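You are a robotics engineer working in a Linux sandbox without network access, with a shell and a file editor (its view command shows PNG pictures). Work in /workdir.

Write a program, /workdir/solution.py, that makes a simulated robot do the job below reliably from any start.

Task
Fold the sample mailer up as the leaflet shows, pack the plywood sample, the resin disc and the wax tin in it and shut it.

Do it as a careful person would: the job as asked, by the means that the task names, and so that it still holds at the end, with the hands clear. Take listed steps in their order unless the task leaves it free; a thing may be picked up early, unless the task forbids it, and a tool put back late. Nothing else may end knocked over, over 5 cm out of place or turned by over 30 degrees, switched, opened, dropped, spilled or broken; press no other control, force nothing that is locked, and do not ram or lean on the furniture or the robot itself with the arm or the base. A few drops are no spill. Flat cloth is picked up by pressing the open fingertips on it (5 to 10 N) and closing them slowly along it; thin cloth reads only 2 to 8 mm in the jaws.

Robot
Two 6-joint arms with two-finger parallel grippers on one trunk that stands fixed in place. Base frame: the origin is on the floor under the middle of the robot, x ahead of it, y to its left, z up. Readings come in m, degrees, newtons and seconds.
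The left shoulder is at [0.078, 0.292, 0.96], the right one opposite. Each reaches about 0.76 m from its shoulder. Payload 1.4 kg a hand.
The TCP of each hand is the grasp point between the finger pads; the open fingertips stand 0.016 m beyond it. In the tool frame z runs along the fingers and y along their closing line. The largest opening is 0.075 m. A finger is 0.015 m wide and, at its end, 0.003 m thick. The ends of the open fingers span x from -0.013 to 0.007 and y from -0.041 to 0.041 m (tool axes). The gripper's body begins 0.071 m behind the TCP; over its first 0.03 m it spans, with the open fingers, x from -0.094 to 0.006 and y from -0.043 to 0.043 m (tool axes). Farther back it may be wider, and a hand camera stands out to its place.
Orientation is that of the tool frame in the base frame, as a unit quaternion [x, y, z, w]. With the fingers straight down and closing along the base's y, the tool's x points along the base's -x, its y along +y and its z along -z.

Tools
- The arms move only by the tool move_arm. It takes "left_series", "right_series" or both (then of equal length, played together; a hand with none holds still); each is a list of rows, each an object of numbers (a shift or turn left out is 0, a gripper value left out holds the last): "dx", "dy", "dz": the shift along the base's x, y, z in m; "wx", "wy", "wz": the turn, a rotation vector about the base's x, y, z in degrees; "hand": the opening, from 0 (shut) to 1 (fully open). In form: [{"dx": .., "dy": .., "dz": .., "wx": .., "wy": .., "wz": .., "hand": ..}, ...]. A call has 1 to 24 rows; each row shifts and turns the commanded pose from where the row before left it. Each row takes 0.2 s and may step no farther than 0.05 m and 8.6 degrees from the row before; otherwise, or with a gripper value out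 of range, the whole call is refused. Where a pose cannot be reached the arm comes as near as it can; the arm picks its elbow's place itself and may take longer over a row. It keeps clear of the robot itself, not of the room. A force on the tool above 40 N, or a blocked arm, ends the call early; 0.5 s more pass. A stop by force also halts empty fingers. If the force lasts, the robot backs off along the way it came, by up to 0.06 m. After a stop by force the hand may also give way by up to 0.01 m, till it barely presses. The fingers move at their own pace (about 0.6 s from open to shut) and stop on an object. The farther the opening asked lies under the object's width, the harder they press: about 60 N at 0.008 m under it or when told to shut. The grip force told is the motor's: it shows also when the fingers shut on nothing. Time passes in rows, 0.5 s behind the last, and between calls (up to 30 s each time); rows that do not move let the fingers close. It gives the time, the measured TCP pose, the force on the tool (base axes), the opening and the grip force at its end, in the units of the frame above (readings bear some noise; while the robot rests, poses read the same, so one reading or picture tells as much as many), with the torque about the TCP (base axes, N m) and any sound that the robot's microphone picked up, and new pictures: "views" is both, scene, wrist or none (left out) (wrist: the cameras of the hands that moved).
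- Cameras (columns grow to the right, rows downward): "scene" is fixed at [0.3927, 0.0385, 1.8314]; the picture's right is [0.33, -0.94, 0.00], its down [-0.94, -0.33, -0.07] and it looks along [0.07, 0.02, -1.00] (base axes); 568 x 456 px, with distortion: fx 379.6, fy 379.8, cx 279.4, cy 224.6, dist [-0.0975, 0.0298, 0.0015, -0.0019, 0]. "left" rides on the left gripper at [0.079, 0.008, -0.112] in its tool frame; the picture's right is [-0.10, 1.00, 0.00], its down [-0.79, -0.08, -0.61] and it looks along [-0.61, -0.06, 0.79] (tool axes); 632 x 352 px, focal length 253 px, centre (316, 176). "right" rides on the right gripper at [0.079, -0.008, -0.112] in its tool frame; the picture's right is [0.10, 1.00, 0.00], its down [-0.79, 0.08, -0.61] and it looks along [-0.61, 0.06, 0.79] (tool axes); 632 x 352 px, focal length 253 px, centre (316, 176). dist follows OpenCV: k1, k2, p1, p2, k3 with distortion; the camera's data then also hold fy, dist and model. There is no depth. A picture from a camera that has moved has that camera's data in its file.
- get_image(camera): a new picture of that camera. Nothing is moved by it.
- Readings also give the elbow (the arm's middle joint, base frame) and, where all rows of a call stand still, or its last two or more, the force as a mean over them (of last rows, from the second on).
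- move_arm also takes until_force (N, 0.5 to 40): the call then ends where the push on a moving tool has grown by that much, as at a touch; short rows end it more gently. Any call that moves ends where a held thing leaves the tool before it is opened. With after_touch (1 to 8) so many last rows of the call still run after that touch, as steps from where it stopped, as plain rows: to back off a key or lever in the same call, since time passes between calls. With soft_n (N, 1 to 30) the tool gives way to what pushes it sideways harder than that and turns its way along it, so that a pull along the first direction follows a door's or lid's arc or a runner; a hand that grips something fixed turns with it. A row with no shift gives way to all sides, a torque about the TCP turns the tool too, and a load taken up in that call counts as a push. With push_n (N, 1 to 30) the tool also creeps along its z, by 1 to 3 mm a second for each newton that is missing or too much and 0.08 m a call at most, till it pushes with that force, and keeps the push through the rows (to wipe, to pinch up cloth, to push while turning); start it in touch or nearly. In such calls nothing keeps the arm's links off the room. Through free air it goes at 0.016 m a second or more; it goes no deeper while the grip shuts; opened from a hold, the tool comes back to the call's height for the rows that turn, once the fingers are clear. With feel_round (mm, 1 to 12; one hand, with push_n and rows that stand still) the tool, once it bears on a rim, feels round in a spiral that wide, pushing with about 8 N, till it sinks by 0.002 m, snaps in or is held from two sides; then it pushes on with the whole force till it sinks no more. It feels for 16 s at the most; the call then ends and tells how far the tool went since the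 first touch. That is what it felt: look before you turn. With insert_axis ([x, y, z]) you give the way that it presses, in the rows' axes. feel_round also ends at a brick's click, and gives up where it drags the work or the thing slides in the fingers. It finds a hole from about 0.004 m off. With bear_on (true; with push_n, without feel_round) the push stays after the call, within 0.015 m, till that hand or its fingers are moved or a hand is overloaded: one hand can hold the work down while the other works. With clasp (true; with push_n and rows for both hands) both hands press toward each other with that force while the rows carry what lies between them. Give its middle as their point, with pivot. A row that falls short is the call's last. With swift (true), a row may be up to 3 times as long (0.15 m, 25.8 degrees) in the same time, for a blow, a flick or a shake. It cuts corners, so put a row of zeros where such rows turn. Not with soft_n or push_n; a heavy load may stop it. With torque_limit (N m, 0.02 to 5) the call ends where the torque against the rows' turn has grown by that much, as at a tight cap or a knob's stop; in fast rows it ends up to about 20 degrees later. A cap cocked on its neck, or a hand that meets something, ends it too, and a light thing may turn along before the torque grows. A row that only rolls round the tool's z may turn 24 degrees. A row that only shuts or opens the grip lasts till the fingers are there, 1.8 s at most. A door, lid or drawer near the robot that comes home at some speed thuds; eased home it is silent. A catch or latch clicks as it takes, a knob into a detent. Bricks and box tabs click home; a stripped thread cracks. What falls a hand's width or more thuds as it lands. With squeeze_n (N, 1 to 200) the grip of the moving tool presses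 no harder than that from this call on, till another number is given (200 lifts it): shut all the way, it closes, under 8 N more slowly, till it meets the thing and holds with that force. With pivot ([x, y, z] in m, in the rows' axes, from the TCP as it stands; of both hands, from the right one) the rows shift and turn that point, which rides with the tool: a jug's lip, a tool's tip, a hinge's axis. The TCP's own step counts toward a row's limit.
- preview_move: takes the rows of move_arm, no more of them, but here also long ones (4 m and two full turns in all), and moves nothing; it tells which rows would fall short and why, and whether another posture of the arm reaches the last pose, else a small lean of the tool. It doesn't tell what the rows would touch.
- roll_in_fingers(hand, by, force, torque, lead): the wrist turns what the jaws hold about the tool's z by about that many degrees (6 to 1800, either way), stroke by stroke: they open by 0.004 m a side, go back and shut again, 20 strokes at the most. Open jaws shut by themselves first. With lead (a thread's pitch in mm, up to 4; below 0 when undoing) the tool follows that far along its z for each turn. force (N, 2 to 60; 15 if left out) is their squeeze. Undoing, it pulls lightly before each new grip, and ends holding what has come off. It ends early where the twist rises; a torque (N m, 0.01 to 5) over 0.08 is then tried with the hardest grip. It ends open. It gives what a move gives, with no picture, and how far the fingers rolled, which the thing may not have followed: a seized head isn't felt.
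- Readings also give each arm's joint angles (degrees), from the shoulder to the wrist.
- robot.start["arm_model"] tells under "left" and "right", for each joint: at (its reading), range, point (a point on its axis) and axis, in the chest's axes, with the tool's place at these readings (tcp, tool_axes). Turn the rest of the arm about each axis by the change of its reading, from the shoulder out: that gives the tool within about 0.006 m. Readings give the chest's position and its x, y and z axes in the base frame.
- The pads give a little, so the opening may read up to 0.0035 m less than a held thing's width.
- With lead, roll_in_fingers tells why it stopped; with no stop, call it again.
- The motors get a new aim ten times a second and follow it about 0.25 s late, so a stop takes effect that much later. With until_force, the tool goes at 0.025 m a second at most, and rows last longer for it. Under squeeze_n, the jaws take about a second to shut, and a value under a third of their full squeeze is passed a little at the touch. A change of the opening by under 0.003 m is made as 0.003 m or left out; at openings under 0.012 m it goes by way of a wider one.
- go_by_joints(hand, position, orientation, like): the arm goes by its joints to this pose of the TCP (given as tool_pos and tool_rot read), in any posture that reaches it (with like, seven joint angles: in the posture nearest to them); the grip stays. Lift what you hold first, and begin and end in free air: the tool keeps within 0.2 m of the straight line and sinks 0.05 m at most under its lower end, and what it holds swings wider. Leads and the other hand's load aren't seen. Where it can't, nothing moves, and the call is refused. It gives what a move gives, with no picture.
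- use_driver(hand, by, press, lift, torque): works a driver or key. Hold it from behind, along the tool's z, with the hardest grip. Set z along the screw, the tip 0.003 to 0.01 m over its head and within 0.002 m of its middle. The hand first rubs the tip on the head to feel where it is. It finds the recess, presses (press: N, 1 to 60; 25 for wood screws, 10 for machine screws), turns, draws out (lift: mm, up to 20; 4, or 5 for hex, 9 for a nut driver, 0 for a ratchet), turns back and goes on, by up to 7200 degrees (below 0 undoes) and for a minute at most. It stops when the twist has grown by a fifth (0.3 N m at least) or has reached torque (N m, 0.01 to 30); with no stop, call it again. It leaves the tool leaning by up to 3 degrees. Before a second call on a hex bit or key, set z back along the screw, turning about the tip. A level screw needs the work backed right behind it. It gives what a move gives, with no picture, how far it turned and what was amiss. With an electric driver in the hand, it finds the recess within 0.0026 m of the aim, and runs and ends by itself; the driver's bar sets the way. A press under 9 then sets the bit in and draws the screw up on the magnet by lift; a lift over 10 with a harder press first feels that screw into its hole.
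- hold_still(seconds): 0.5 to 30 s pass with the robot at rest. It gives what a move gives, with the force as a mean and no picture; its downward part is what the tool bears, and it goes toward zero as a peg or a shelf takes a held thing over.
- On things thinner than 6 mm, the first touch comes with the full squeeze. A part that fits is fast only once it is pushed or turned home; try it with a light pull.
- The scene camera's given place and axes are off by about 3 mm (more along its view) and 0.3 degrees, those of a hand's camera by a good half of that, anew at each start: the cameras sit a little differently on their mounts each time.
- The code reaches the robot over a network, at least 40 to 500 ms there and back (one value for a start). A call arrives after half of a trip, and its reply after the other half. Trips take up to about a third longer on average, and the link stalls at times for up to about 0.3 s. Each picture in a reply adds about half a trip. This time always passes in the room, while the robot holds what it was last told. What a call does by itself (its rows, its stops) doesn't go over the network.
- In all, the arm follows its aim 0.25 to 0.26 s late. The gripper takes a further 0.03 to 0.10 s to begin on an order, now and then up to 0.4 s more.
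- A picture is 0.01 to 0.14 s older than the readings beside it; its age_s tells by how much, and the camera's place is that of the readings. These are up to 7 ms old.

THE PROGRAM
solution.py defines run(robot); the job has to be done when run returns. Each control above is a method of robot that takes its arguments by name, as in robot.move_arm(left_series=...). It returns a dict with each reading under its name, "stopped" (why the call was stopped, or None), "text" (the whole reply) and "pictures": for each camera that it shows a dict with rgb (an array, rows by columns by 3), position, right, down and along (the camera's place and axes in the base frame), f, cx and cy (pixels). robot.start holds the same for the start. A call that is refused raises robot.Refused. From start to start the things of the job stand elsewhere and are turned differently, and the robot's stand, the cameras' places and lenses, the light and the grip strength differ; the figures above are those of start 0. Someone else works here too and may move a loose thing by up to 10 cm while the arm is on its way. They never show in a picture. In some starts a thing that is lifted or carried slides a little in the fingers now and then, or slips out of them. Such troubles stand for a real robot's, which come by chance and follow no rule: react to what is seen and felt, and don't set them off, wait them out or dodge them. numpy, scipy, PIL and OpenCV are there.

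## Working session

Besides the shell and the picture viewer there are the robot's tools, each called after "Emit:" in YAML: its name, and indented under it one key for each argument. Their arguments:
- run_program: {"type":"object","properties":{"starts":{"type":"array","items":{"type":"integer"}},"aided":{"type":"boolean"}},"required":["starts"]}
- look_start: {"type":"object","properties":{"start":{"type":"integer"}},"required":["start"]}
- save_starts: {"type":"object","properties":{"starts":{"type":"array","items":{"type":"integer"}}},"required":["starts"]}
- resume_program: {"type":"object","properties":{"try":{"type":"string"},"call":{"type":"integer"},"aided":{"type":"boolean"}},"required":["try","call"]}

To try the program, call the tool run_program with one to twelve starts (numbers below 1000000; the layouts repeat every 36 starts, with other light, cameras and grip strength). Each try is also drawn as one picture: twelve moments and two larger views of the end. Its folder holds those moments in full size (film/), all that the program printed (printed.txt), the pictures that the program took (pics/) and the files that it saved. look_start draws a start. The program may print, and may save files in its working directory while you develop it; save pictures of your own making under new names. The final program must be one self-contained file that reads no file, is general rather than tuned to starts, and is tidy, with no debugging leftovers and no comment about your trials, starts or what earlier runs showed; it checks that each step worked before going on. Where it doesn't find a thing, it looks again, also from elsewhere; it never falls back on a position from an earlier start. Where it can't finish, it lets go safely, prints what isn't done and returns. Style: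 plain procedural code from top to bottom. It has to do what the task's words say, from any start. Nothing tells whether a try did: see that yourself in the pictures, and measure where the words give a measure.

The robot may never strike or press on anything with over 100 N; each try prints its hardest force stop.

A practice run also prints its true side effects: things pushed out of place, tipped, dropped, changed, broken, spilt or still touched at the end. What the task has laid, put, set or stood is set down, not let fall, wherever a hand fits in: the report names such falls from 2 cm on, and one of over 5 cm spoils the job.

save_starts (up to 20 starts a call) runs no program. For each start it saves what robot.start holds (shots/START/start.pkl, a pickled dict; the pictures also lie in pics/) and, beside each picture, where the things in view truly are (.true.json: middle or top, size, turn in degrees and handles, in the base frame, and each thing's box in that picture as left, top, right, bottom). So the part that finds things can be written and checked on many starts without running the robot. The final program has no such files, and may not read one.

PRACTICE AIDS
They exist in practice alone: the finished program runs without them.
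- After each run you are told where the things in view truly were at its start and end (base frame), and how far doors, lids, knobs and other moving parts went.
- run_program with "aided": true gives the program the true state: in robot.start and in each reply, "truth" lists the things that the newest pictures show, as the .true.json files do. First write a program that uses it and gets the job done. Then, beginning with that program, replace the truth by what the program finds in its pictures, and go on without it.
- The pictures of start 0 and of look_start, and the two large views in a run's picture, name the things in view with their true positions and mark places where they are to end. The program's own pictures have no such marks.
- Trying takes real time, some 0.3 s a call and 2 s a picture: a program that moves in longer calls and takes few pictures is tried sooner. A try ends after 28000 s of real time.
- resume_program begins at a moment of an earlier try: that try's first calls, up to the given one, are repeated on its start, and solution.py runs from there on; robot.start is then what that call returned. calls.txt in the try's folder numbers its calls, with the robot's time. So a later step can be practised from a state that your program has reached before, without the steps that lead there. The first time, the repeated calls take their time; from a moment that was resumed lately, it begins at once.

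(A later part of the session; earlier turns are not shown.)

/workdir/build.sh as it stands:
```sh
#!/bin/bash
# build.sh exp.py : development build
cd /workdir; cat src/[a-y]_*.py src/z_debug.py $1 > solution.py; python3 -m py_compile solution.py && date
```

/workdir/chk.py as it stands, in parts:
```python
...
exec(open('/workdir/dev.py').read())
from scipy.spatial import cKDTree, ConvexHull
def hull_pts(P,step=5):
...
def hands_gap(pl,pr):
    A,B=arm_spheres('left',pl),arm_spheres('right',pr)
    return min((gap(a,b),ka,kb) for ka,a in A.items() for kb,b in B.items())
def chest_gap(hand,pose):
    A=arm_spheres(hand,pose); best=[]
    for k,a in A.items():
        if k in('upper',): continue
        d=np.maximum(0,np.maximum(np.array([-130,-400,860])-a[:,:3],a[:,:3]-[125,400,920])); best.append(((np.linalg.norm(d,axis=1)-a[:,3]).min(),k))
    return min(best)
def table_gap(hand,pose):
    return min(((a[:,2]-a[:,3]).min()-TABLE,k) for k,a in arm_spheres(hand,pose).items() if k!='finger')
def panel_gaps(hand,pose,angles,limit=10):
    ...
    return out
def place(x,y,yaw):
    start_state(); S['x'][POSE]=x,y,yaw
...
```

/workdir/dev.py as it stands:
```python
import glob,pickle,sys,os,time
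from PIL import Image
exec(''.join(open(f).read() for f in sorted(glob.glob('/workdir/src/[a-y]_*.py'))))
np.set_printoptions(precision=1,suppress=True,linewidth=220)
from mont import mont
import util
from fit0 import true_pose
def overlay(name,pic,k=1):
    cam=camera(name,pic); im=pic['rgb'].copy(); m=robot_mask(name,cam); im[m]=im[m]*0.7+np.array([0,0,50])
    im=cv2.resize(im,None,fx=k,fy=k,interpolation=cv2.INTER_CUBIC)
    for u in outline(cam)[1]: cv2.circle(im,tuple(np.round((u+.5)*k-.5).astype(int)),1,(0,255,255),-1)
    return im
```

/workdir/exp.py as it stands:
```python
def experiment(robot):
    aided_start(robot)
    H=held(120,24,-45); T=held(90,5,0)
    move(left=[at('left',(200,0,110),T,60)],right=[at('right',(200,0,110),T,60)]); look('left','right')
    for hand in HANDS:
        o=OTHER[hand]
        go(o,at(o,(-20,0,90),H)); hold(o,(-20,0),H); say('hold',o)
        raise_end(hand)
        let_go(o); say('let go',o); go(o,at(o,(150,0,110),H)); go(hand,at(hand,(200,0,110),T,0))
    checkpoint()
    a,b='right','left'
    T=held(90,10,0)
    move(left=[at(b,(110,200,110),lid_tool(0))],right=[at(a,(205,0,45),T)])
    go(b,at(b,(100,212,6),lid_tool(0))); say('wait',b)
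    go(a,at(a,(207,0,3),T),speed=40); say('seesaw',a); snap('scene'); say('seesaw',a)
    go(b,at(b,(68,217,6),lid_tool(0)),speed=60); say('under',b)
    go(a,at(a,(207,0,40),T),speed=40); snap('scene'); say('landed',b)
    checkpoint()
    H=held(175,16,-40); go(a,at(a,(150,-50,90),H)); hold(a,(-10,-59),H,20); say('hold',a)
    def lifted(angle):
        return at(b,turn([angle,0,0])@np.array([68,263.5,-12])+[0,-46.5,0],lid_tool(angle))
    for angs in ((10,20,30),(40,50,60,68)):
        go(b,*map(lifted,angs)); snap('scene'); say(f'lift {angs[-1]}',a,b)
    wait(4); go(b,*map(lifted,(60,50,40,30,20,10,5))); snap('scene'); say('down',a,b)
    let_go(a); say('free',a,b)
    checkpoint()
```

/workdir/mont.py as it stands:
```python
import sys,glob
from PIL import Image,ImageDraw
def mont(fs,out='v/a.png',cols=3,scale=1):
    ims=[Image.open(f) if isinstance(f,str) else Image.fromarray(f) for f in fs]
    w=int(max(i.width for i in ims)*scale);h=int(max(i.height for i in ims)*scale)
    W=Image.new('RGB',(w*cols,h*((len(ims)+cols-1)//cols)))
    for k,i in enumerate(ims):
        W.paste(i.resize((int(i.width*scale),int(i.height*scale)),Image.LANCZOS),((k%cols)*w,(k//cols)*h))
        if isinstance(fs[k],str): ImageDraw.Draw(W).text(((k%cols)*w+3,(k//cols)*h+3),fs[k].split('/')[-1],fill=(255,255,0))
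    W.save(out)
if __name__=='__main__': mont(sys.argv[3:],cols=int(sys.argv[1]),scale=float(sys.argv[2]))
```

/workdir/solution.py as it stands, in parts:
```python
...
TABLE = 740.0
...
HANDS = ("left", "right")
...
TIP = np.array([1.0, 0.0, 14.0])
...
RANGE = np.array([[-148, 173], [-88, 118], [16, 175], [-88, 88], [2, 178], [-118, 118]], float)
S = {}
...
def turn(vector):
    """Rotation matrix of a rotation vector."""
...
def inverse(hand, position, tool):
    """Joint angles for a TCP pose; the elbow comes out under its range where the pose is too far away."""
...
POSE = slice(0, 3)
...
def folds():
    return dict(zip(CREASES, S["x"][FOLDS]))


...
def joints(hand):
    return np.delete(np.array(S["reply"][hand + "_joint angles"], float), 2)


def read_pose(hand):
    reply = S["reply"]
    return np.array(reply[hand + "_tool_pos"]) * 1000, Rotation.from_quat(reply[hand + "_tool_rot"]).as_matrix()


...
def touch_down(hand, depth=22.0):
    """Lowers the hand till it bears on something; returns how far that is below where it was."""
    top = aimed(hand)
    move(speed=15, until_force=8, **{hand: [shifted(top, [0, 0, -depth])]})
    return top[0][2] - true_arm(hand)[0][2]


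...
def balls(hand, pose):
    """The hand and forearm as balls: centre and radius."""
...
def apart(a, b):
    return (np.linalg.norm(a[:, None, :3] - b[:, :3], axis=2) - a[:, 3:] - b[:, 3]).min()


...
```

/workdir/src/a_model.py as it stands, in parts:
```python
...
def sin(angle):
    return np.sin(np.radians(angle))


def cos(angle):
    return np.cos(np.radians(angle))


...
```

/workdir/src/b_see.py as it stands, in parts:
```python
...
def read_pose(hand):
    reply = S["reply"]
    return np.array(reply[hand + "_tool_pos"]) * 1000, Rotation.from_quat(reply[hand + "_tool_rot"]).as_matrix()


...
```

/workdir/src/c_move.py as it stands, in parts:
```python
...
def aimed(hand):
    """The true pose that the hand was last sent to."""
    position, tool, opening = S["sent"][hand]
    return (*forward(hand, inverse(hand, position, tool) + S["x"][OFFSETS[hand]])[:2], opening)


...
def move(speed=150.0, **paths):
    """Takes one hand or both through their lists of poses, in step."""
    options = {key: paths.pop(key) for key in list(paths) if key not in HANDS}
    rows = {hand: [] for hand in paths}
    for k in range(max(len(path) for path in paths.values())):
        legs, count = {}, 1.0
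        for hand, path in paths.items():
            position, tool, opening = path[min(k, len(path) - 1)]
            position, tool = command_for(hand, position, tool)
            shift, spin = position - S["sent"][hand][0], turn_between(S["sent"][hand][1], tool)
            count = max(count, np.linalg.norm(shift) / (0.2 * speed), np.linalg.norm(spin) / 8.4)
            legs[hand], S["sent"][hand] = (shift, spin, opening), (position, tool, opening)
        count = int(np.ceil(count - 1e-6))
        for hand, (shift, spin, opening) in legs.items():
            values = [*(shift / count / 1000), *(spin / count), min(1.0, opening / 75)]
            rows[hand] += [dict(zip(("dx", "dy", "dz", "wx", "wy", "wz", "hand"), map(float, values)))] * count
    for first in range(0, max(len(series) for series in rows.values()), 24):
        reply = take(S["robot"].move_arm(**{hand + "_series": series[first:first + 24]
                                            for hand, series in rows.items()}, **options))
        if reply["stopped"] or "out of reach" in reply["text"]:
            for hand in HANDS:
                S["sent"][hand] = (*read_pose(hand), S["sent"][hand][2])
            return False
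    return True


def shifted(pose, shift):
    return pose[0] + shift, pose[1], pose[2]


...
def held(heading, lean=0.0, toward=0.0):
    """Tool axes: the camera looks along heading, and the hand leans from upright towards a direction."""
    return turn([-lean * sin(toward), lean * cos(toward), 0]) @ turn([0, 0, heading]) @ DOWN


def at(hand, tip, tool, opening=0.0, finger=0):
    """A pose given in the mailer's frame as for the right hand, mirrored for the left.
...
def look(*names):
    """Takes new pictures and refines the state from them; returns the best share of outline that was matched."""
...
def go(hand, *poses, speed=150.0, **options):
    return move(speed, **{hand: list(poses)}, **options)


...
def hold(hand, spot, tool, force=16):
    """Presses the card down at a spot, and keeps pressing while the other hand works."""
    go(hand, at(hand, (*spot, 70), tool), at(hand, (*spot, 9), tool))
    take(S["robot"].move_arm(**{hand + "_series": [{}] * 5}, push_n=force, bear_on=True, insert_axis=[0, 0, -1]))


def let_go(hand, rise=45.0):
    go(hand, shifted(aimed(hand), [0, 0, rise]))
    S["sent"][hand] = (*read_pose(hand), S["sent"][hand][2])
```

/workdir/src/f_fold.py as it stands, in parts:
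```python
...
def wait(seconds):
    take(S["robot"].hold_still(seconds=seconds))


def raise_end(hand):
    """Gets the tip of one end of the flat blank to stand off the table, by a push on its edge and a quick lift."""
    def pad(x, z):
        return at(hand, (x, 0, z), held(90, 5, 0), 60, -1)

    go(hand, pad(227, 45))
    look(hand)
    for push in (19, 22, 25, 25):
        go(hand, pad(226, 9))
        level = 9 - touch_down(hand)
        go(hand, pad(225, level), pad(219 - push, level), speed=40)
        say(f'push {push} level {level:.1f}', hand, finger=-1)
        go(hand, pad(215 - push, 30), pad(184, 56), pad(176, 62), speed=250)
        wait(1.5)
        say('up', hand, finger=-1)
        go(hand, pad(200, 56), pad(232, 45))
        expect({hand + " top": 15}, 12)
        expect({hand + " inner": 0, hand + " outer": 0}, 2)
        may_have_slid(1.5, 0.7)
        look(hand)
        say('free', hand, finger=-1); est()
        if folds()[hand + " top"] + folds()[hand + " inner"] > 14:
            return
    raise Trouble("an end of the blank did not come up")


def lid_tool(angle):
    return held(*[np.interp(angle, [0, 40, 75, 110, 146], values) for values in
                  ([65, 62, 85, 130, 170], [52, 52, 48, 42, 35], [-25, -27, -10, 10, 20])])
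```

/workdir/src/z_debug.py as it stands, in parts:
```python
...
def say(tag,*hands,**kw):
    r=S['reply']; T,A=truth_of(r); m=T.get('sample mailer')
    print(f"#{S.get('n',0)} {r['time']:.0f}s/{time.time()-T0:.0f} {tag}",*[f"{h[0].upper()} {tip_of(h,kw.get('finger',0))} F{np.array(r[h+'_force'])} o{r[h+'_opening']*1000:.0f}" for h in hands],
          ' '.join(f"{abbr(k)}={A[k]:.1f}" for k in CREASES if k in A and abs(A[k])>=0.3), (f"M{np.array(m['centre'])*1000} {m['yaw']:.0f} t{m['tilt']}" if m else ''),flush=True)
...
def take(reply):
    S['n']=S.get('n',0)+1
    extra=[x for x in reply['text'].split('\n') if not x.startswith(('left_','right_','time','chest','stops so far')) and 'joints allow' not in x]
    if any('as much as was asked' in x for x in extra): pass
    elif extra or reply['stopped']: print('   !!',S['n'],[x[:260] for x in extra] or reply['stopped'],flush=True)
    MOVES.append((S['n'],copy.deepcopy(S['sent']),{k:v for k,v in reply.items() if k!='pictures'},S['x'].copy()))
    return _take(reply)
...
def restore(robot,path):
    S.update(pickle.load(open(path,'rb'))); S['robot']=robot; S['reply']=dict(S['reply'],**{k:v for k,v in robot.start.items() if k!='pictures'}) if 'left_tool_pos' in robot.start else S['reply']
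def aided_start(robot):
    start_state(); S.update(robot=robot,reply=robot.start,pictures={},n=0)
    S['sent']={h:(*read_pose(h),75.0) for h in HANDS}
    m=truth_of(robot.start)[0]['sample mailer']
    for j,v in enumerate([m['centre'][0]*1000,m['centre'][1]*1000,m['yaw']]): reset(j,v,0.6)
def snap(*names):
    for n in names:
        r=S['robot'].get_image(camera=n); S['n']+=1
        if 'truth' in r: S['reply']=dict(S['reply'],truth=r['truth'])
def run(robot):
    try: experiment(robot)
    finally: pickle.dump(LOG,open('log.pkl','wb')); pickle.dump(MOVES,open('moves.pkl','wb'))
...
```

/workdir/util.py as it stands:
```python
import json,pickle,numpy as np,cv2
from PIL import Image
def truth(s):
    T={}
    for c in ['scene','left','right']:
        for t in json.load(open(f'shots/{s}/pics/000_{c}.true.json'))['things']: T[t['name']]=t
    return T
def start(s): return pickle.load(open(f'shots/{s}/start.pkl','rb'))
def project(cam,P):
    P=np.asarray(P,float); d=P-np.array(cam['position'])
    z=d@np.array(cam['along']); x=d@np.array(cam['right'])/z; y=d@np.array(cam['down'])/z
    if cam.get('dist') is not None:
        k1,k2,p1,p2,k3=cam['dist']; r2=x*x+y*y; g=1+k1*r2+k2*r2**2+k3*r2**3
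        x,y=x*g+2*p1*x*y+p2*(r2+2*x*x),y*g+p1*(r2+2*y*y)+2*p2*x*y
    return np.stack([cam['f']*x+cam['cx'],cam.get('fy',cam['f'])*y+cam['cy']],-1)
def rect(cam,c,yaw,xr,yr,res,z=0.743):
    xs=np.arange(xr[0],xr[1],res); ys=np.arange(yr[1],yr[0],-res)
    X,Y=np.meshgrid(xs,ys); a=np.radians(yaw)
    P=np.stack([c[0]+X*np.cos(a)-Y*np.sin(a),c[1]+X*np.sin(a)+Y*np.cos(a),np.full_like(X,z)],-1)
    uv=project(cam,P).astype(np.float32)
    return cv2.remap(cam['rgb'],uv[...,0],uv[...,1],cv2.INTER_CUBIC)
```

```bash
cd /workdir && cat >> src/z_debug.py <<'E'
OTHER={'left':'right','right':'left'}
E
cat > mock.py <<'E'
# mock.py [x y yaw] : runs solution.py on a kinematic robot; tells reach, chest, table, hand-hand and (with -p) panel gaps
import sys,os,pickle,numpy as np,traceback
args=[a for a in sys.argv[1:] if not a.startswith('-') or a[1].isdigit()]; PAN='-p' in sys.argv; VERB='-v' in sys.argv
pose=[float(a) for a in args[:3]] if args else [393,75,-89]
os.makedirs('/tmp/mock',exist_ok=True); os.chdir('/tmp/mock')
exec(open('/workdir/solution.py').read())
_c=open('/workdir/chk.py').read(); exec(_c[_c.index('from scipy.spatial'):_c.index('def place(')])
class Mock:
    class Refused(Exception): pass
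    def __init__(s):
        s.start=pickle.load(open('/workdir/shots/15/start.pkl','rb')); s.t=0; s.n=0
        s.start['truth']=[dict(name='sample mailer',centre=[pose[0]/1000,pose[1]/1000,.741],yaw=pose[2],tilt=0)]
        s.p={h:[np.array(s.start[h+'_tool_pos'])*1000,Rotation.from_quat(s.start[h+'_tool_rot']).as_matrix(),75.] for h in HANDS}
    def reply(s,stopped=None):
        r=dict(s.start,time=s.t,stopped=stopped,text='',pictures={})
        for h,(p,t,o) in s.p.items():
            r.update({h+'_tool_pos':p/1000,h+'_tool_rot':Rotation.from_matrix(t).as_quat(),h+'_opening':o/1000,h+'_joint angles':np.insert(inverse(h,p,t),2,0)})
        return r
    def move_arm(s,**k):
        ser={h:k[h+'_series'] for h in HANDS if h+'_series' in k}; n=max(map(len,ser.values())); assert 1<=n<=24
        s.t+=.6; worst={}; stop=None
        def note(key,v,lim):
            if v<lim: worst[key]=min(worst.get(key,99),round(v))
        for i in range(n):
            s.t+=.2
            for h,rows in ser.items():
                r=rows[i]; d=np.array([r.get(a,0) for a in('dx','dy','dz')])*1000; w=np.array([r.get(a,0) for a in('wx','wy','wz')],float)
                assert np.linalg.norm(d)<=50.01 and np.linalg.norm(w)<=8.6,(d,w)
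                P=s.p[h]; P[0]=P[0]+d; P[1]=turn(w)@P[1]; P[2]=r.get('hand',P[2]/75)*75
                low=min((P[0]+P[1]@(TIP+[0,f*P[2]/2,0]))[2] for f in(1,-1))-TABLE
                if 'until_force' in k and low<0: P[0][2]-=low; stop='touch'
                if 'push_n' in k and low<15: P[0][2]-=low-3
                q=inverse(h,P[0],P[1]); m=np.minimum(q-RANGE[:,0],RANGE[:,1]-q); note(f'{h[0]} j{m.argmin()+1}',m.min(),10)
                if i%2==0 or i==n-1:
                    c=chest_gap(h,P); note(f'{h[0]} chest {c[1]}',c[0],32); c=table_gap(h,P); note(f'{h[0]} table {c[1]}',c[0],12)
                    if PAN:
                        for kk,v in panel_gaps(h,P,folds(),4).items(): note(f'{h[0]} {kk}',v,4)
            if i%2==0 or i==n-1:
                if apart(balls('left',s.p['left']),balls('right',s.p['right']))<45:
                    g=hands_gap(s.p['left'],s.p['right']); note(f'hands {g[1]}-{g[2]}',g[0],28)
            if stop: break
        if worst:
            st=[f"{f.name}:{f.lineno}" for f in traceback.extract_stack() if f.filename=='<string>' and f.name not in('move','go','run')][-2:]
            print('  WARN',st,worst)
        return s.reply(stop)
    def hold_still(s,seconds): s.t+=seconds; return s.reply()
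    def get_image(s,camera): s.t+=.3; return dict(s.reply(),pictures=s.start['pictures'])
def use_picture(name,picture): return 1.0
if not VERB: say=est=lambda *a,**k:None
checkpoint=lambda:None
_restore=restore
def restore(robot,path):
    _restore(robot,path); S['x'][19:]=0
    for h in HANDS: robot.p[h]=[*map(np.array,S['sent'][h][:2]),S['sent'][h][2]]
    if args: S['x'][POSE]=pose
    S['reply']=robot.reply()
m=Mock(); run(m); print('mock ok, sim time',round(m.t))
E
./build.sh exp.py; python3 mock.py
```

```text
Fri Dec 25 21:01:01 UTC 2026
   !! 1 ['']
   !! 2 ['']
   !! 3 ['']
   !! 4 ['']
   !! 5 ['']
   !! 6 ['']
   !! 7 ['']
   !! 8 ['']
  WARN ['experiment:715', 'raise_end:632'] {'hands finger-body': 28}
   !! 9 ['']
   !! 10 ['']
   !! 11 ['']
   !! 12 ['']
   !! 13 ['']
   !! 14 ['']
  WARN ['experiment:714'] {'hands body-body': 24}
   !! 15 ['']
   !! 16 ['']
   !! 17 ['']
   !! 18 ['']
   !! 19 ['']
   !! 20 ['']
   !! 21 ['']
  WARN ['experiment:715', 'raise_end:632'] {'hands body-finger': 28}
   !! 22 ['']
   !! 23 ['']
   !! 24 ['']
   !! 25 ['']
   !! 26 ['']
   !! 27 ['']
   !! 28 ['']
   !! 29 ['']
   !! 30 ['']
   !! 32 ['']
   !! 33 ['']
   !! 35 ['']
   !! 36 ['']
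   !! 37 ['']
   !! 38 ['']
   !! 40 ['']
   !! 42 ['']
   !! 43 ['']
   !! 45 ['']
mock ok, sim time 69
```

```bash
cd /workdir && sed -i "s/if not x.startswith(('left_'/if x and not x.startswith(('left_'/" src/z_debug.py && sed -i 's/hold(o,(-20,0),H)/hold(o,(-5,0),H)/; s/at(o,(-20,0,90),H)/at(o,(-5,0,90),H)/' exp.py && ./build.sh exp.py; python3 mock.py
```

```text
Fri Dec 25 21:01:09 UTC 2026
   !! 7 touch
   !! 20 touch
mock ok, sim time 69
```

Emit:
run_program:
  starts: [15]
  aided: true

```text
start 15: the program ran to its end; ended at 75 s after 51 calls; force stops 0; side effects: none; picture: runs/028_start15/film.png
truly, at the start (base frame, m): sample mailer middle [0.393, 0.075, 0.741], turned -89.0 degrees; plywood sample middle [0.452, -0.227, 0.749], turned -45.0 degrees; sample mailer inside top [0.397, 0.075, 0.743], turned -89.0 degrees; resin disc middle [0.531, -0.104, 0.748], turned 92.0 degrees; wax tin middle [0.273, 0.337, 0.749], turned 83.0 degrees; sample mailer right front ear middle [0.32, -0.041, 0.741], turned to -0.0 degrees (shut 90.0, open 0.0); sample mailer left front ear middle [0.318, 0.189, 0.741], turned to -0.0 degrees (shut 90.0, open 0.0); sample mailer left outer wall middle [0.392, 0.202, 0.741], turned to -0.0 degrees (shut 90.0, open 0.0); sample mailer right outer wall middle [0.394, -0.053, 0.741], turned to -0.0 degrees (shut 90.0, open 0.0); sample mailer right wall top middle [0.395, -0.085, 0.741], turned to -0.0 degrees (shut 90.0, open 0.0); sample mailer left wall top middle [0.392, 0.235, 0.741], turned to -0.0 degrees (shut 90.0, open 0.0); sample mailer right inner wall middle [0.395, -0.116, 0.741], turned to -0.0 degrees (shut 90.0, open 0.0); sample mailer front wall middle [0.318, 0.074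, 0.741], turned to 0.0 degrees (shut 90.0, open 0.0); sample mailer left inner wall middle [0.391, 0.266, 0.741], turned to -0.0 degrees (shut 90.0, open 0.0); sample mailer left back ear middle [0.466, 0.191, 0.741], turned to 0.0 degrees (shut 90.0, open 0.0); sample mailer back wall middle [0.469, 0.076, 0.741], turned to -0.0 degrees (shut 90.0, open 0.0)
truly, at the end (base frame, m): sample mailer middle [0.394, 0.075, 0.742], turned -89.0 degrees; plywood sample middle [0.452, -0.227, 0.749], turned -45.0 degrees; sample mailer inside top [0.398, 0.075, 0.743], turned -89.0 degrees; resin disc middle [0.531, -0.104, 0.748], turned 92.0 degrees; wax tin middle [0.273, 0.337, 0.749], turned 83.0 degrees; sample mailer front wall middle [0.318, 0.074, 0.742], turned to 0.0 degrees (shut 90.0, open 0.0); sample mailer left lid wing middle [0.542, 0.184, 0.742], turned to 0.0 degrees (shut 90.0, open 0.0); sample mailer tuck flap middle [0.613, 0.077, 0.742], turned to -0.0 degrees (shut 90.0, open 0.0); sample mailer lid middle [0.543, 0.076, 0.742], turned to -0.0 degrees (shut 90.0, open 0.0); sample mailer left front ear middle [0.318, 0.189, 0.742], turned to 0.0 degrees (shut 90.0, open 0.0); sample mailer right front ear middle [0.321, -0.041, 0.742], turned to 0.0 degrees (shut 90.0, open 0.0); sample mailer left back ear middle [0.466, 0.191, 0.742], turned to 0.0 degrees (shut 90.0, open 0.0); sample mailer left outer wall middle [0.392, 0.202, 0.742], turned to 0.1 degrees (shut 90.0, open 0.0); sample mailer back wall middle [0.469, 0.076, 0.742], turned to -0.0 degrees (shut 90.0, open 0.0); sample mailer right outer wall middle [0.395, -0.053, 0.742], turned to 0.1 degrees (shut 90.0, open 0.0); sample mailer left wall top middle [0.392, 0.235, 0.743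], turned to 18.2 degrees (shut 90.0, open 0.0)
truly, parts that move: sample mailer right front ear turns from 90 (shut) to 0 (open) degrees: -0 at the start, -0 to -0 on the way, 0 at the end; sample mailer left front ear turns from 90 (shut) to 0 (open) degrees: -0 at the start, -0 to -0 on the way, 0 at the end; sample mailer left outer wall turns from 90 (shut) to 0 (open) degrees: -0 at the start, -0 to 1.7 on the way, 0.1 at the end; sample mailer right outer wall turns from 90 (shut) to 0 (open) degrees: -0 at the start, -2.7 to 4.4 on the way, 0.1 at the end; sample mailer right wall top turns from 90 (shut) to 0 (open) degrees: -0 at the start, -0 to 37.3 on the way, 9.8 at the end; sample mailer left wall top turns from 90 (shut) to 0 (open) degrees: -0 at the start, -0 to 43.4 on the way, 18.2 at the end; sample mailer right inner wall turns from 90 (shut) to 0 (open) degrees: -0 at the start, -0.1 to 19.3 on the way, 4 at the end; sample mailer front wall turns from 90 (shut) to 0 (open) degrees: 0 at the start, 0 to 0 on the way, 0 at the end
#6 8s/10 hold R [-3.7 -1.7  7.1] F[-3.1 -2.8 19.3] o0  M[393.  75. 741.] -89 t0
#11 14s/21 push 19 level 2.9 L [217.1   0.1   4.4] F[-0.6  8.5  3.9] o60 LT=0.3 LI=1.8 M[393.  75. 741.] -89 t0
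#13 17s/26 up L [184.6  -0.1  61.2] F[ 0.2  2.  -0.1] o60 LT=43.4 LI=20.2 M[393.  75. 741.] -89 t0
#15 19s/29 free L [231.5  -1.2  45.1] F[-4.  -0.1  1.8] o60 LT=18.2 LI=5.6 M[393.  75. 741.] -89 t0
   est  [393.2  74.7 -88.5] LT=23~3
#16 20s/31 let go R [-5.6 -0.5 40. ] F[ 3.5  2.6 -2.4] o0 LT=18.2 LI=5.6 M[393.  75. 741.] -89 t0
#21 28s/40 hold L [-5.6 -1.3  8.3] F[-2.5  0.7 15. ] o0  M[393.  75. 741.] -89 t0
#26 35s/53 push 19 level 2.0 R [215.8  -1.6   3.7] F[-1.5 -7.   0.8] o60 RI=1.3 M[393.  75. 741.] -89 t0
#28 39s/59 up R [187.5  -0.8  61.9] F[-1.9 -3.2  1.5] o60 RO=3.1 RT=37.3 RI=19.3 M[393.  75. 741.] -89 t0
#30 40s/63 free R [234.1  -1.1  44.3] F[ 5.7  2.5 -1.4] o60 RO=0.3 RT=14.5 RI=5.1 M[393.  75. 741.] -89 t0
   est  [393.8  75.7 -87.9] LT=23~3 RT=19~3
#31 42s/65 let go L [-5.6 -0.7 44.7] F[ 3.  -2.2 -1.8] o0 RO=0.3 RT=14.5 RI=5.1 M[393.  75. 742.] -89 t0
   checkpoint 33
#35 49s/73 wait L [103.  210.5   9.8] F[-7.4 -0.4  2.1] o0 RO=0.3 RT=14.5 RI=5.1 M[393.  75. 742.] -89 t0
#36 50s/75 seesaw R [207.8  -0.8   4. ] F[-1.1 -0.8  3.4] o0 RO=-2.7 RT=2.3 M[393.  75. 743.] -89 t1
#37 50s/77 seesaw R [207.8  -0.8   4. ] F[-1.1 -0.8  3.4] o0 RO=-2.7 RT=2.3 M[393.  75. 743.] -89 t1
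#38 52s/79 under L [ 71.1 215.6   9.3] F[-5.1 -0.6  1.2] o0 RO=-2.7 RT=2.3 M[393.  75. 743.] -89 t1
#40 54s/83 landed L [ 70.8 215.7   9.5] F[-2.8  0.1  1.7] o0 RT=9.8 RI=4.0 M[393.  75. 742.] -89 t0
   checkpoint 40
#43 61s/93 hold R [-10.1 -60.3   6.4] F[-2.4 -0.9 21.3] o0 LT=18.2 M[393.  75. 741.] -89 t0
#45 63s/98 lift 30 R [-10.1 -60.3   6.4] F[-4.  -2.2 21.3] o0 L [ 69.5 188.4 125.3] F[ 7.4  0.4 -1.4] o0 LT=18.2 M[394.  75. 741.] -89 t0
#47 65s/104 lift 68 R [-10.  -60.3   6.3] F[-4.8 -1.6 22.2] o0 L [ 69.8  63.8 241.2] F[ 2.8  0.3 -1.3] o0 LT=18.2 LI=5.6 RT=9.8 M[394.  75. 741.] -89 t0
#50 74s/121 down R [-10.  -60.3   6.3] F[-3.9 -1.9 21.4] o0 L [ 67.9 217.2  14.6] F[-7.9 -0.1  2.6] o0 LT=18.2 M[394.  75. 741.] -89 t0
#51 75s/123 free R [ -9.6 -58.5  39.8] F[ 0.2  1.  -2.8] o0 L [ 67.9 217.2  14.8] F[-3.5 -0.3  1.7] o0 LT=18.2 M[394.  75. 742.] -89 t0
   checkpoint 51
```

```bash
cd /workdir && cat > d6.py <<'E'
exec(open('dev.py').read())
np.set_printoptions(precision=2)
M=pickle.load(open('runs/028_start15/moves.pkl','rb'))
for h in HANDS:
    prev=None; print(h)
    for n,sent,r,x in M:
        qc=inverse(h,*sent[h][:2]); S['reply']=r; p,t=read_pose(h); qr=inverse(h,p,t)
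        if prev is not None and abs(qc-prev).max()>0.05:
            print(n,'dq',np.round(qc-prev,0),'err',qr-qc,'pos',np.round(p-sent[h][0],1),'STOP' if r['stopped'] else '')
        prev=qc
E
python3 d6.py | cut -c1-170
```

```text
left
7 dq [  1.   6.   7. -13.   1.  -3.] err [-0.37 -0.18  0.31 -0.17 -0.29 -0.17] pos [-0.7  1.5 -0. ] 
9 dq [ 0.  5.  2. -7.  0.  0.] err [-0.41  0.16 -0.09 -0.13 -0.28 -0.34] pos [ 0.8  1.8 -0.7] 
10 dq [-0.  3.  1. -4.  0. -0.] err [-0.28 -2.07 -0.93  3.17 -0.16 -0.23] pos [ 1.1  1.3 15.9] STOP
11 dq [ 4. -2. -1.  3.  0.  4.] err [-0.18 -0.37  0.66 -0.24  4.71 -0.97] pos [-0.7 15.6 -0.5] 
12 dq [ 4. -7. -5. 11.  0.  4.] err [ 0.14  0.01  0.39 -0.07  3.47 -0.66] pos [-0.5 10.  -2.1] 
14 dq [-8.  1.  3. -3. -0. -9.] err [ 0.32 -0.4   0.63 -0.46  0.41  0.39] pos [-1.2 -0.9 -0.1] 
18 dq [ 0. -6. -6. 12.  0.  0.] err [ 0.28 -0.36  0.98 -0.81  0.19  0.12] pos [-1.8 -1.1 -1.9] 
19 dq [ 31.  -3.  11. -31.   0.   2.] err [ 0.1   0.01  0.23 -0.1   0.03  0.31] pos [-1.4 -0.2 -1. ] 
20 dq [ -0.  11.   6. -16.   0.   0.] err [ 0.09 -0.26  0.05  0.17  0.2   0.27] pos [-0.3 -0.1  1.3] 
26 dq [-0.  0. -0.  0. -0.  0.] err [0. 0. 0. 0. 0. 0.] pos [0. 0. 0.] 
31 dq [ 0. -7. -2.  9.  0.  0.] err [-0.19  1.18  0.47 -1.86 -0.04 -0.32] pos [ 1.9  0.5 -8.1] 
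32 dq [-24. -18.   9.  12.  -8. -23.] err [-0.06 -0.88  1.06 -0.52  0.5  -0.04] pos [-2.5  2.2  0.1] 
34 dq [-12.  45. -53.   2. -33.  52.] err [ 0.1  -0.37 -1.34  1.95  0.81 -0.57] pos [1.2 0.8 6.3] 
35 dq [  1.  15.  -3. -12.   1.   2.] err [-0.19 -0.77  0.07  1.48  0.38 -1.12] pos [-1.5  2.9  3.9] 
38 dq [ 4.  1. -1. -3.  2.  4.] err [-0.19 -0.69 -0.06  1.66  0.38 -1.21] pos [-1.4  3.   3.5] 
44 dq [  0. -21.  14.   6.   1.   3.] err [-0.12 -0.23 -0.76  1.17  0.08 -0.85] pos [0.7 1.6 4. ] 
46 dq [  2. -25.   9.  29.  -2. -21.] err [-0.05 -0.07 -0.62  0.79  0.65 -0.44] pos [0.4 1.8 1.5] 
49 dq [ -2.  45. -22. -35.   2.  19.] err [ 0.19 -0.74  0.02  1.    0.86 -0.2 ] pos [ 0.1 -0.1  3.8] 
right
4 dq [ 24.   9.  -9. -20.   5.  -5.] err [-0.23  0.18 -0.73  0.86 -0.34  0.05] pos [ 0.7 -0.6  1.6] 
5 dq [  0.   8.   6. -14.   0.   0.] err [-0.06 -0.41  0.09  0.52 -0.24  0.05] pos [-1.1 -0.8  2.6] 
11 dq [-0.  0. -0.  0. -0.  0.] err [ 0.01 -0.01  0.03 -0.01  0.    0.01] pos [-0.1  0.   0. ] 
16 dq [-0. -5. -2.  7.  0. -0.] err [ 0.09  1.2   0.92 -2.58  0.15 -0.08] pos [  1.    1.5 -12.2] 
17 dq [-17. -25.  26.  -1.  -6. -15.] err [ 0.1  -0.57  0.34 -0.06  0.4   0.21] pos [-0.5 -0.7  2. ] 
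22 dq [ -8.  19. -16.  18.   2.  21.] err [ 0.13 -0.8   0.39  0.31  0.39  0.17] pos [-1.3 -0.8  3.7] 
24 dq [ 0.  5.  1. -5.  0. -0.] err [-0.15 -0.99  0.6   0.09  0.22  0.09] pos [-0.3 -1.8  4.3] 
25 dq [ 0.  3.  1. -3. -0. -0.] err [-0.14 -2.33  0.25  1.78  0.22  0.1 ] pos [ 0.1 -1.6 15. ] STOP
26 dq [ 3. -0. -4.  4.  0.  3.] err [-0.41 -0.26  0.38  1.46  3.08 -1.35] pos [ -1.6 -14.8   0.2] 
27 dq [ 3. -4. -8. 12.  0.  3.] err [-0.28  0.16  0.03  1.39  2.58 -1.23] pos [ -0.9 -12.2  -1.5] 
29 dq [-7. -3.  9. -6. -0. -7.] err [ 0.03 -0.17  0.44 -0.24  0.48  0.02] pos [-0.7 -1.6 -0.7] 
33 dq [ 0. -5. -7. 12. -0.  0.] err [-0.19  0.19  0.46 -0.36  0.17 -0.08] pos [-0.4 -2.1 -3.1] 
34 dq [ -3.   4.  10. -15.  -5.  -2.] err [ 0.05  0.18 -0.12  0.2   0.1   0.16] pos [-0.6 -0.  -0.6] 
36 dq [-0.  5.  2. -7. -0. -0.] err [-0.02  0.21 -0.63  1.06  0.11 -0.06] pos [-0.6 -0.8  1.1] 
39 dq [ 0. -5. -2.  6.  0.  0.] err [ 0.16  0.48 -0.4   0.15  0.01 -0.07] pos [ 0.1  1.  -1.6] 
41 dq [ 22. -21.  20. -11.   7. -63.] err [ 0.39  0.27 -0.21  0.34  0.18  0.33] pos [-1.9  1.1 -0.8] 
42 dq [ 16.  30. -30.  -1.   5.  16.] err [ 0.08  0.14 -0.53  0.62 -0.13  0.  ] pos [-0.7  0.9  0.9] 
51 dq [ 0. -5. -3.  7. -0.  0.] err [-0.06  1.7   0.39 -1.7   0.03 -0.15] pos [  0.6  -0.3 -14.2] 
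```

```bash
cd /workdir && python3 - <<'E'
s=open('src/c_move.py').read()
s=s.replace('''    S["sent"][hand] = (*read_pose(hand), S["sent"][hand][2])
''' ,'''    S["sent"][hand] = shifted((*read_pose(hand), S["sent"][hand][2]), [0, 0, 2])
''') if False else s
a=s.index('def let_go(')
s=s[:a]+'''def let_go(hand, rise=50.0):
    go(hand, shifted(aimed(hand), [0, 0, rise]))
    S["sent"][hand] = shifted((*read_pose(hand), S["sent"][hand][2]), [0, 0, 2])
'''
open('src/c_move.py','w').write(s)
s=open('src/f_fold.py').read()
s=s.replace('def raise_end(hand):','def raise_end(hand, far):').replace("pad(184, 56), pad(176, 62), speed=250)\n        wait(1.5)","pad(184, 56), pad(176, 62), speed=250)\n        if far:\n            go(hand, pad(163, 59), pad(150, 55), speed=60)\n        wait(2)").replace('go(hand, pad(200, 56), pad(232, 45))','go(hand, pad(200, 60), pad(232, 50))').replace('''{hand + " top": 15}''','''{hand + " top": 30 if far else 20}''')
open('src/f_fold.py','w').write(s)
E
cat > exp.py <<'E'


def experiment(robot):
    aided_start(robot)
    H=held(120,24,-45); T=held(90,5,0); a,b='right','left'
    move(left=[at('left',(200,0,110),T,60)],right=[at('right',(200,0,110),T,60)]); look('left','right')
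    for hand in HANDS:
        o=OTHER[hand]
        go(o,at(o,(15,0,90),H)); hold(o,(15,0),H); say('hold',o)
        raise_end(hand,hand==a)
        let_go(o); go(o,at(o,(150,0,110),H)); go(hand,at(hand,(225,0,110),T,0))
    checkpoint()
    T=held(90,10,0)
    move(left=[at(b,(120,200,110),lid_tool(0))],right=[at(a,(205,0,60),T)])
    go(b,at(b,(110,205,6),lid_tool(0))); say('wait',b)
    go(a,at(a,(198,0,35),T),at(a,(206,0,3),T),speed=40); snap('scene'); say('seesaw',a)
    go(b,at(b,(68,217,6),lid_tool(0)),speed=60); say('under',b)
    go(a,at(a,(202,0,50),T),speed=40); snap('scene'); say('landed',b)
    checkpoint()
    H=held(175,16,-40); go(a,at(a,(150,-50,90),H)); hold(a,(-10,-59),H,20); say('hold',a)
    def lifted(angle):
        return at(b,turn([angle,0,0])@np.array([68,263.5,-12])+[0,-46.5,0],lid_tool(angle))
    for angs in ((10,20,30),(40,50,60,68)):
        go(b,*map(lifted,angs)); snap('scene'); say(f'lift {angs[-1]}',a,b)
    wait(4); go(b,*map(lifted,(60,50,40,30,20,10,5))); snap('scene'); say('down',a,b)
    let_go(a); say('free',a,b)
    checkpoint()
E
./build.sh exp.py; python3 mock.py
```

```text
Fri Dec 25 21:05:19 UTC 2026
   !! 7 touch
   !! 20 touch
mock ok, sim time 72
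```

Emit:
run_program:
  starts: [15]
  aided: true

```text
start 15: the program ran to its end; ended at 78 s after 52 calls; force stops 0; side effects: none; picture: runs/029_start15/film.png
truly, at the start (base frame, m): sample mailer middle [0.393, 0.075, 0.741], turned -89.0 degrees; plywood sample middle [0.452, -0.227, 0.749], turned -45.0 degrees; sample mailer inside top [0.397, 0.075, 0.743], turned -89.0 degrees; resin disc middle [0.531, -0.104, 0.748], turned 92.0 degrees; wax tin middle [0.273, 0.337, 0.749], turned 83.0 degrees; sample mailer right front ear middle [0.32, -0.041, 0.741], turned to -0.0 degrees (shut 90.0, open 0.0); sample mailer left front ear middle [0.318, 0.189, 0.741], turned to -0.0 degrees (shut 90.0, open 0.0); sample mailer left outer wall middle [0.392, 0.202, 0.741], turned to -0.0 degrees (shut 90.0, open 0.0); sample mailer right outer wall middle [0.394, -0.053, 0.741], turned to -0.0 degrees (shut 90.0, open 0.0); sample mailer right wall top middle [0.395, -0.085, 0.741], turned to -0.0 degrees (shut 90.0, open 0.0); sample mailer left wall top middle [0.392, 0.235, 0.741], turned to -0.0 degrees (shut 90.0, open 0.0); sample mailer right inner wall middle [0.395, -0.116, 0.741], turned to -0.0 degrees (shut 90.0, open 0.0); sample mailer front wall middle [0.318, 0.074, 0.741], turned to 0.0 degrees (shut 90.0, open 0.0); sample mailer left inner wall middle [0.391, 0.266, 0.741], turned to -0.0 degrees (shut 90.0, open 0.0); sample mailer left back ear middle [0.466, 0.191, 0.741], turned to 0.0 degrees (shut 90.0, open 0.0); sample mailer back wall middle [0.469, 0.076, 0.741], turned to -0.0 degrees (shut 90.0, open 0.0)
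truly, at the end (base frame, m): sample mailer middle [0.394, 0.077, 0.742], turned -90.0 degrees; plywood sample middle [0.452, -0.227, 0.749], turned -45.0 degrees; sample mailer inside top [0.398, 0.077, 0.743], turned -90.0 degrees; resin disc middle [0.531, -0.104, 0.748], turned 92.0 degrees; wax tin middle [0.273, 0.337, 0.749], turned 83.0 degrees; sample mailer front wall middle [0.319, 0.077, 0.742], turned to 0.0 degrees (shut 90.0, open 0.0); sample mailer left lid wing middle [0.543, 0.185, 0.742], turned to 0.0 degrees (shut 90.0, open 0.0); sample mailer tuck flap middle [0.614, 0.078, 0.742], turned to 0.0 degrees (shut 90.0, open 0.0); sample mailer lid middle [0.543, 0.078, 0.742], turned to 0.0 degrees (shut 90.0, open 0.0); sample mailer right front ear middle [0.32, -0.038, 0.742], turned to 0.0 degrees (shut 90.0, open 0.0); sample mailer left front ear middle [0.32, 0.192, 0.742], turned to 0.0 degrees (shut 90.0, open 0.0); sample mailer left back ear middle [0.468, 0.192, 0.742], turned to 0.0 degrees (shut 90.0, open 0.0); sample mailer right outer wall middle [0.394, -0.05, 0.742], turned to 0.0 degrees (shut 90.0, open 0.0); sample mailer back wall middle [0.47, 0.077, 0.742], turned to -0.0 degrees (shut 90.0, open 0.0); sample mailer left outer wall middle [0.394, 0.205, 0.742], turned to 0.5 degrees (shut 90.0, open 0.0); sample mailer right wall top middle [0.394, -0.082, 0.743], turned to 17.5 degrees (shut 90.0, open 0.0)
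truly, parts that move: sample mailer right front ear turns from 90 (shut) to 0 (open) degrees: -0 at the start, -0 to -0 on the way, 0 at the end; sample mailer left front ear turns from 90 (shut) to 0 (open) degrees: -0 at the start, -0 to -0 on the way, 0 at the end; sample mailer left outer wall turns from 90 (shut) to 0 (open) degrees: -0 at the start, -0 to 1.9 on the way, 0.5 at the end; sample mailer right outer wall turns from 90 (shut) to 0 (open) degrees: -0 at the start, -0.2 to 2.2 on the way, 0 at the end; sample mailer right wall top turns from 90 (shut) to 0 (open) degrees: -0 at the start, -0 to 37.5 on the way, 17.5 at the end; sample mailer left wall top turns from 90 (shut) to 0 (open) degrees: -0 at the start, -0 to 42.8 on the way, 18.5 at the end; sample mailer right inner wall turns from 90 (shut) to 0 (open) degrees: -0 at the start, -0 to 66.9 on the way, 33.2 at the end; sample mailer front wall turns from 90 (shut) to 0 (open) degrees: 0 at the start, 0 to 0 on the way, 0 at the end
#6 8s/11 hold R [15.8 -1.2  7.1] F[-5.8 -5.5 19.8] o0  M[393.  75. 741.] -89 t0
#11 14s/24 push 19 level 3.0 L [216.7   0.4   4.6] F[0.5 8.  3. ] o60 LI=1.3 M[393.  75. 741.] -89 t0
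#13 18s/32 up L [185.1   0.1  62.1] F[2.4 1.9 1.1] o60 LO=1.1 LT=42.8 LI=18.7 M[393.  75. 741.] -89 t0
#15 19s/36 free L [232.3  -1.7  50.7] F[-2.6  0.2  1.2] o60 LO=0.6 LT=18.5 LI=4.9 M[393.  75. 741.] -89 t0
   est  [393.5  74.9 -88.4] LT=24~3
#21 29s/49 hold L [15.2 -0.6  8.2] F[-2.9  1.  15.6] o0 LO=0.6 LT=18.5 M[393.  75. 741.] -89 t0
#26 36s/63 push 19 level 2.3 R [217.7  -0.6   4.2] F[-2.3 -9.5  5. ] o60 LO=0.6 LT=18.5 RT=0.5 RI=1.4 M[393.  75. 741.] -89 t0
#29 41s/72 up R [168.7   0.1  62.7] F[ 0.1 -6.  13.1] o60 LO=0.6 LT=18.5 RT=15.3 RI=66.9 M[393.  75. 741.] -89 t0
#31 42s/77 free R [232.8   1.2  47.8] F[ 1.4  1.2 -0.3] o60 LO=0.6 LT=18.5 RT=17.5 RI=33.2 M[393.  75. 741.] -89 t0
   est  [394.2  75.8 -88. ] LT=24~3 RT=49~2
   checkpoint 34
#36 51s/87 wait L [110. 206.   7.] F[-6.6 -0.5  2.2] o0 RT=17.5 RI=33.2 M[393.  75. 742.] -89 t0
#38 53s/91 seesaw R [204.7  -0.3   3.6] F[-3.2  0.1  1.8] o0 RT=17.5 RI=33.3 M[394.  78. 742.] -90 t0
#39 55s/93 under L [ 69.1 219.1   9. ] F[-7.8 -0.9  2.4] o0 RT=17.5 RI=33.2 M[394.  77. 742.] -90 t0
#41 57s/96 landed L [ 69.  219.3   9.2] F[-4.5  0.1  1. ] o0 RT=17.5 RI=33.2 M[394.  77. 742.] -90 t0
   checkpoint 41
#44 64s/105 hold R [ -7.5 -60.3   7.4] F[-3.9 -0.4 20.3] o0 LO=0.5 RT=17.5 M[394.  77. 741.] -90 t0
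#46 66s/109 lift 30 R [ -7.5 -60.3   7.4] F[-2.9 -1.2 21.3] o0 L [ 67.4 190.6 121.2] F[ 5.   0.1 -0.9] o0 LO=0.5 RT=17.5 M[394.  77. 741.] -90 t0
#48 68s/115 lift 68 R [ -7.5 -60.3   7.4] F[-4.1 -1.  21.2] o0 L [ 69.3  65.2 240.8] F[ 3.2  0.6 -1.2] o0 LO=0.5 LT=18.5 RT=17.5 RI=33.2 M[394.  77. 741.] -90 t0
#51 77s/130 down R [ -7.5 -60.3   7.4] F[-4.9 -0.5 19.8] o0 L [ 69.2 219.8  12.6] F[-8.6 -0.4  2.8] o0 LO=0.5 RT=17.5 M[394.  77. 742.] -90 t0
#52 78s/132 free R [ -8.1 -58.4  43.6] F[ 3.   5.1 -2.2] o0 L [ 69.1 219.7  12.6] F[-1.8  0.1  1.6] o0 LO=0.5 RT=17.5 M[394.  77. 742.] -90 t0
   checkpoint 52
```

```bash
cd /workdir && cat > exp.py <<'E'


def experiment(robot):
    restore(robot,'/workdir/runs/029_start15/state_34.pkl'); a,b='right','left'
    T=held(90,0,0); s=folds()[a+' top']+folds()[a+' inner']
    P=lambda t,up=0:at(a,(158+47*cos(t),0,3+44*sin(t)+up),T)
    move(left=[at(b,(120,200,110),lid_tool(0))],right=[P(s,55)])
    go(b,at(b,(110,205,6),lid_tool(0))); say('wait',b)
    for t in (s,s*.66,s*.33,0):
        go(a,P(t),speed=40); snap('scene'); say('seesaw',a)
    go(b,at(b,(68,217,6),lid_tool(0)),speed=60); say('under',b)
    go(a,P(s*.33),P(s*.66),P(s,10),speed=40); snap('scene'); say('landed',b)
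    checkpoint()
    H=held(175,16,-40); go(a,at(a,(180,0,90),T),at(a,(150,-50,90),H)); hold(a,(-10,-59),H,20); say('hold',a)
    def lifted(angle):
        return at(b,turn([angle,0,0])@np.array([68,263.5,-12])+[0,-46.5,0],lid_tool(angle))
    for angs in ((10,20,30),(40,50,60,68)):
        go(b,*map(lifted,angs)); snap('scene'); say(f'lift {angs[-1]}',a,b)
    wait(4); go(b,*map(lifted,(60,50,40,30,20,10,5))); snap('scene'); say('down',a,b)
    let_go(a); say('free',a,b)
    checkpoint()
E
./build.sh exp.py; python3 mock.py
```

```text
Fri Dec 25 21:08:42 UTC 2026
mock ok, sim time 34
```

Emit:
resume_program:
  try: "029_start15"
  call: 34
  aided: true

```text
start 15: the program ran to its end; ended at 83 s after 24 calls; force stops 0; side effects: none; picture: runs/030_start15/film.png
truly, at the start (base frame, m): sample mailer middle [0.393, 0.075, 0.741], turned -89.0 degrees; plywood sample middle [0.452, -0.227, 0.749], turned -45.0 degrees; sample mailer inside top [0.397, 0.075, 0.743], turned -89.0 degrees; resin disc middle [0.531, -0.104, 0.748], turned 92.0 degrees; wax tin middle [0.273, 0.337, 0.749], turned 83.0 degrees; sample mailer right front ear middle [0.32, -0.041, 0.741], turned to -0.0 degrees (shut 90.0, open 0.0); sample mailer left front ear middle [0.318, 0.189, 0.741], turned to -0.0 degrees (shut 90.0, open 0.0); sample mailer left outer wall middle [0.392, 0.202, 0.741], turned to -0.0 degrees (shut 90.0, open 0.0); sample mailer right outer wall middle [0.394, -0.053, 0.741], turned to -0.0 degrees (shut 90.0, open 0.0); sample mailer right wall top middle [0.395, -0.085, 0.741], turned to -0.0 degrees (shut 90.0, open 0.0); sample mailer left wall top middle [0.392, 0.235, 0.741], turned to -0.0 degrees (shut 90.0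, open 0.0); sample mailer right inner wall middle [0.395, -0.116, 0.741], turned to -0.0 degrees (shut 90.0, open 0.0); sample mailer front wall middle [0.318, 0.074, 0.741], turned to 0.0 degrees (shut 90.0, open 0.0); sample mailer left inner wall middle [0.391, 0.266, 0.741], turned to -0.0 degrees (shut 90.0, open 0.0); sample mailer left back ear middle [0.466, 0.191, 0.741], turned to 0.0 degrees (shut 90.0, open 0.0); sample mailer back wall middle [0.469, 0.076, 0.741], turned to -0.0 degrees (shut 90.0, open 0.0)
truly, at the end (base frame, m): sample mailer middle [0.394, 0.072, 0.742], turned -89.0 degrees; plywood sample middle [0.452, -0.227, 0.749], turned -45.0 degrees; sample mailer inside top [0.398, 0.072, 0.743], turned -89.0 degrees; resin disc middle [0.531, -0.104, 0.748], turned 92.0 degrees; wax tin middle [0.273, 0.337, 0.749], turned 83.0 degrees; sample mailer front wall middle [0.319, 0.071, 0.742], turned to 0.1 degrees (shut 90.0, open 0.0); sample mailer left lid wing middle [0.542, 0.181, 0.742], turned to 0.4 degrees (shut 90.0, open 0.0); sample mailer tuck flap middle [0.614, 0.074, 0.742], turned to 0.1 degrees (shut 90.0, open 0.0); sample mailer lid middle [0.544, 0.073, 0.742], turned to -0.0 degrees (shut 90.0, open 0.0); sample mailer left front ear middle [0.319, 0.186, 0.742], turned to 0.1 degrees (shut 90.0, open 0.0); sample mailer right front ear middle [0.322, -0.044, 0.742], turned to 0.0 degrees (shut 90.0, open 0.0); sample mailer left back ear middle [0.467, 0.188, 0.742], turned to 0.2 degrees (shut 90.0, open 0.0); sample mailer left outer wall middle [0.393, 0.199, 0.742], turned to 0.4 degrees (shut 90.0, open 0.0); sample mailer back wall middle [0.47, 0.073, 0.742], turned to -0.1 degrees (shut 90.0, open 0.0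); sample mailer right outer wall middle [0.396, -0.056, 0.742], turned to 0.1 degrees (shut 90.0, open 0.0); sample mailer left wall top middle [0.393, 0.232, 0.743], turned to 18.5 degrees (shut 90.0, open 0.0)
truly, parts that move: sample mailer right front ear turns from 90 (shut) to 0 (open) degrees: -0 at the start, -0 to -0 on the way, 0 at the end; sample mailer left front ear turns from 90 (shut) to 0 (open) degrees: -0 at the start, -0 to 0.1 on the way, 0.1 at the end; sample mailer left outer wall turns from 90 (shut) to 0 (open) degrees: -0 at the start, -0 to 1.9 on the way, 0.4 at the end; sample mailer right outer wall turns from 90 (shut) to 0 (open) degrees: -0 at the start, -2.5 to 2.2 on the way, 0.1 at the end; sample mailer right wall top turns from 90 (shut) to 0 (open) degrees: -0 at the start, -0 to 37.5 on the way, 10.3 at the end; sample mailer left wall top turns from 90 (shut) to 0 (open) degrees: -0 at the start, -0 to 42.8 on the way, 18.5 at the end; sample mailer right inner wall turns from 90 (shut) to 0 (open) degrees: -0 at the start, -0 to 66.9 on the way, 12.2 at the end; sample mailer front wall turns from 90 (shut) to 0 (open) degrees: 0 at the start, 0 to 0.1 on the way, 0.1 at the end
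#36 51s/69 wait L [109.3 205.8   7.4] F[-6.2  0.1  2. ] o0 RT=17.5 RI=33.2 M[393.  75. 742.] -89 t0
#38 53s/72 seesaw R [187.4   0.9  37.1] F[ 0.3 -0.7  1. ] o0 RT=16.3 RI=30.4 M[393.  75. 742.] -89 t0
#40 54s/75 seesaw R [195.4   0.4  26.9] F[ 4.6  2.4 -0.4] o0 RT=10.0 RI=20.7 M[393.  74. 742.] -89 t0
#42 56s/77 seesaw R [202.2   1.1  15.9] F[ 0.  -0.1  1.7] o0 RO=-2.0 RT=4.3 RI=12.4 M[393.  72. 742.] -89 t0
#44 57s/80 seesaw R [203.5   1.    5.2] F[-1.4  1.2  4.7] o0 RO=-2.4 RT=1.9 M[393.  72. 743.] -89 t0
#45 59s/82 under L [ 68.4 220.1   8.3] F[-6.8  0.1  1.9] o0 LW=0.4 RO=-2.5 RT=2.0 M[394.  72. 743.] -89 t1
#47 61s/85 landed L [ 68.3 220.2   8.5] F[-3.5  0.3  1.6] o0 LW=0.4 RO=-0.3 RT=10.2 RI=12.2 M[394.  72. 742.] -89 t0
   checkpoint 47
#50 68s/94 hold R [-10.3 -58.2   7.3] F[-5.1 -2.8 20.2] o0 LW=0.4 LO=0.5 LT=18.5 M[394.  72. 742.] -89 t0
#52 70s/97 lift 30 R [-10.3 -58.2   7.3] F[-4.3 -4.1 21.7] o0 L [ 70.1 188.  121.9] F[ 7.4  0.2 -1.6] o0 LW=0.4 LO=0.5 LT=18.5 M[394.  72. 742.] -89 t0
#54 73s/102 lift 68 R [-10.3 -58.2   7.3] F[-4.9 -2.4 20.7] o0 L [ 70.1  64.2 239.8] F[-6.1 -0.3 -1.7] o0 LO=0.5 LT=18.5 LI=4.9 RT=10.3 M[394.  72. 742.] -89 t0
#57 81s/116 down R [-10.3 -58.2   7.3] F[-4.8 -2.  21. ] o0 L [ 72.5 217.3  11.3] F[-6.1 -0.5  2.9] o0 LW=0.4 LO=0.4 LT=18.5 M[394.  72. 742.] -89 t0
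#58 82s/117 free R [-10.8 -57.4  45.6] F[-0.8 -0.1 -1.7] o0 L [ 72.4 217.3  11.5] F[-3.2 -0.9  0.6] o0 LW=0.4 LO=0.4 LT=18.5 M[394.  72. 742.] -89 t0
   checkpoint 58
```

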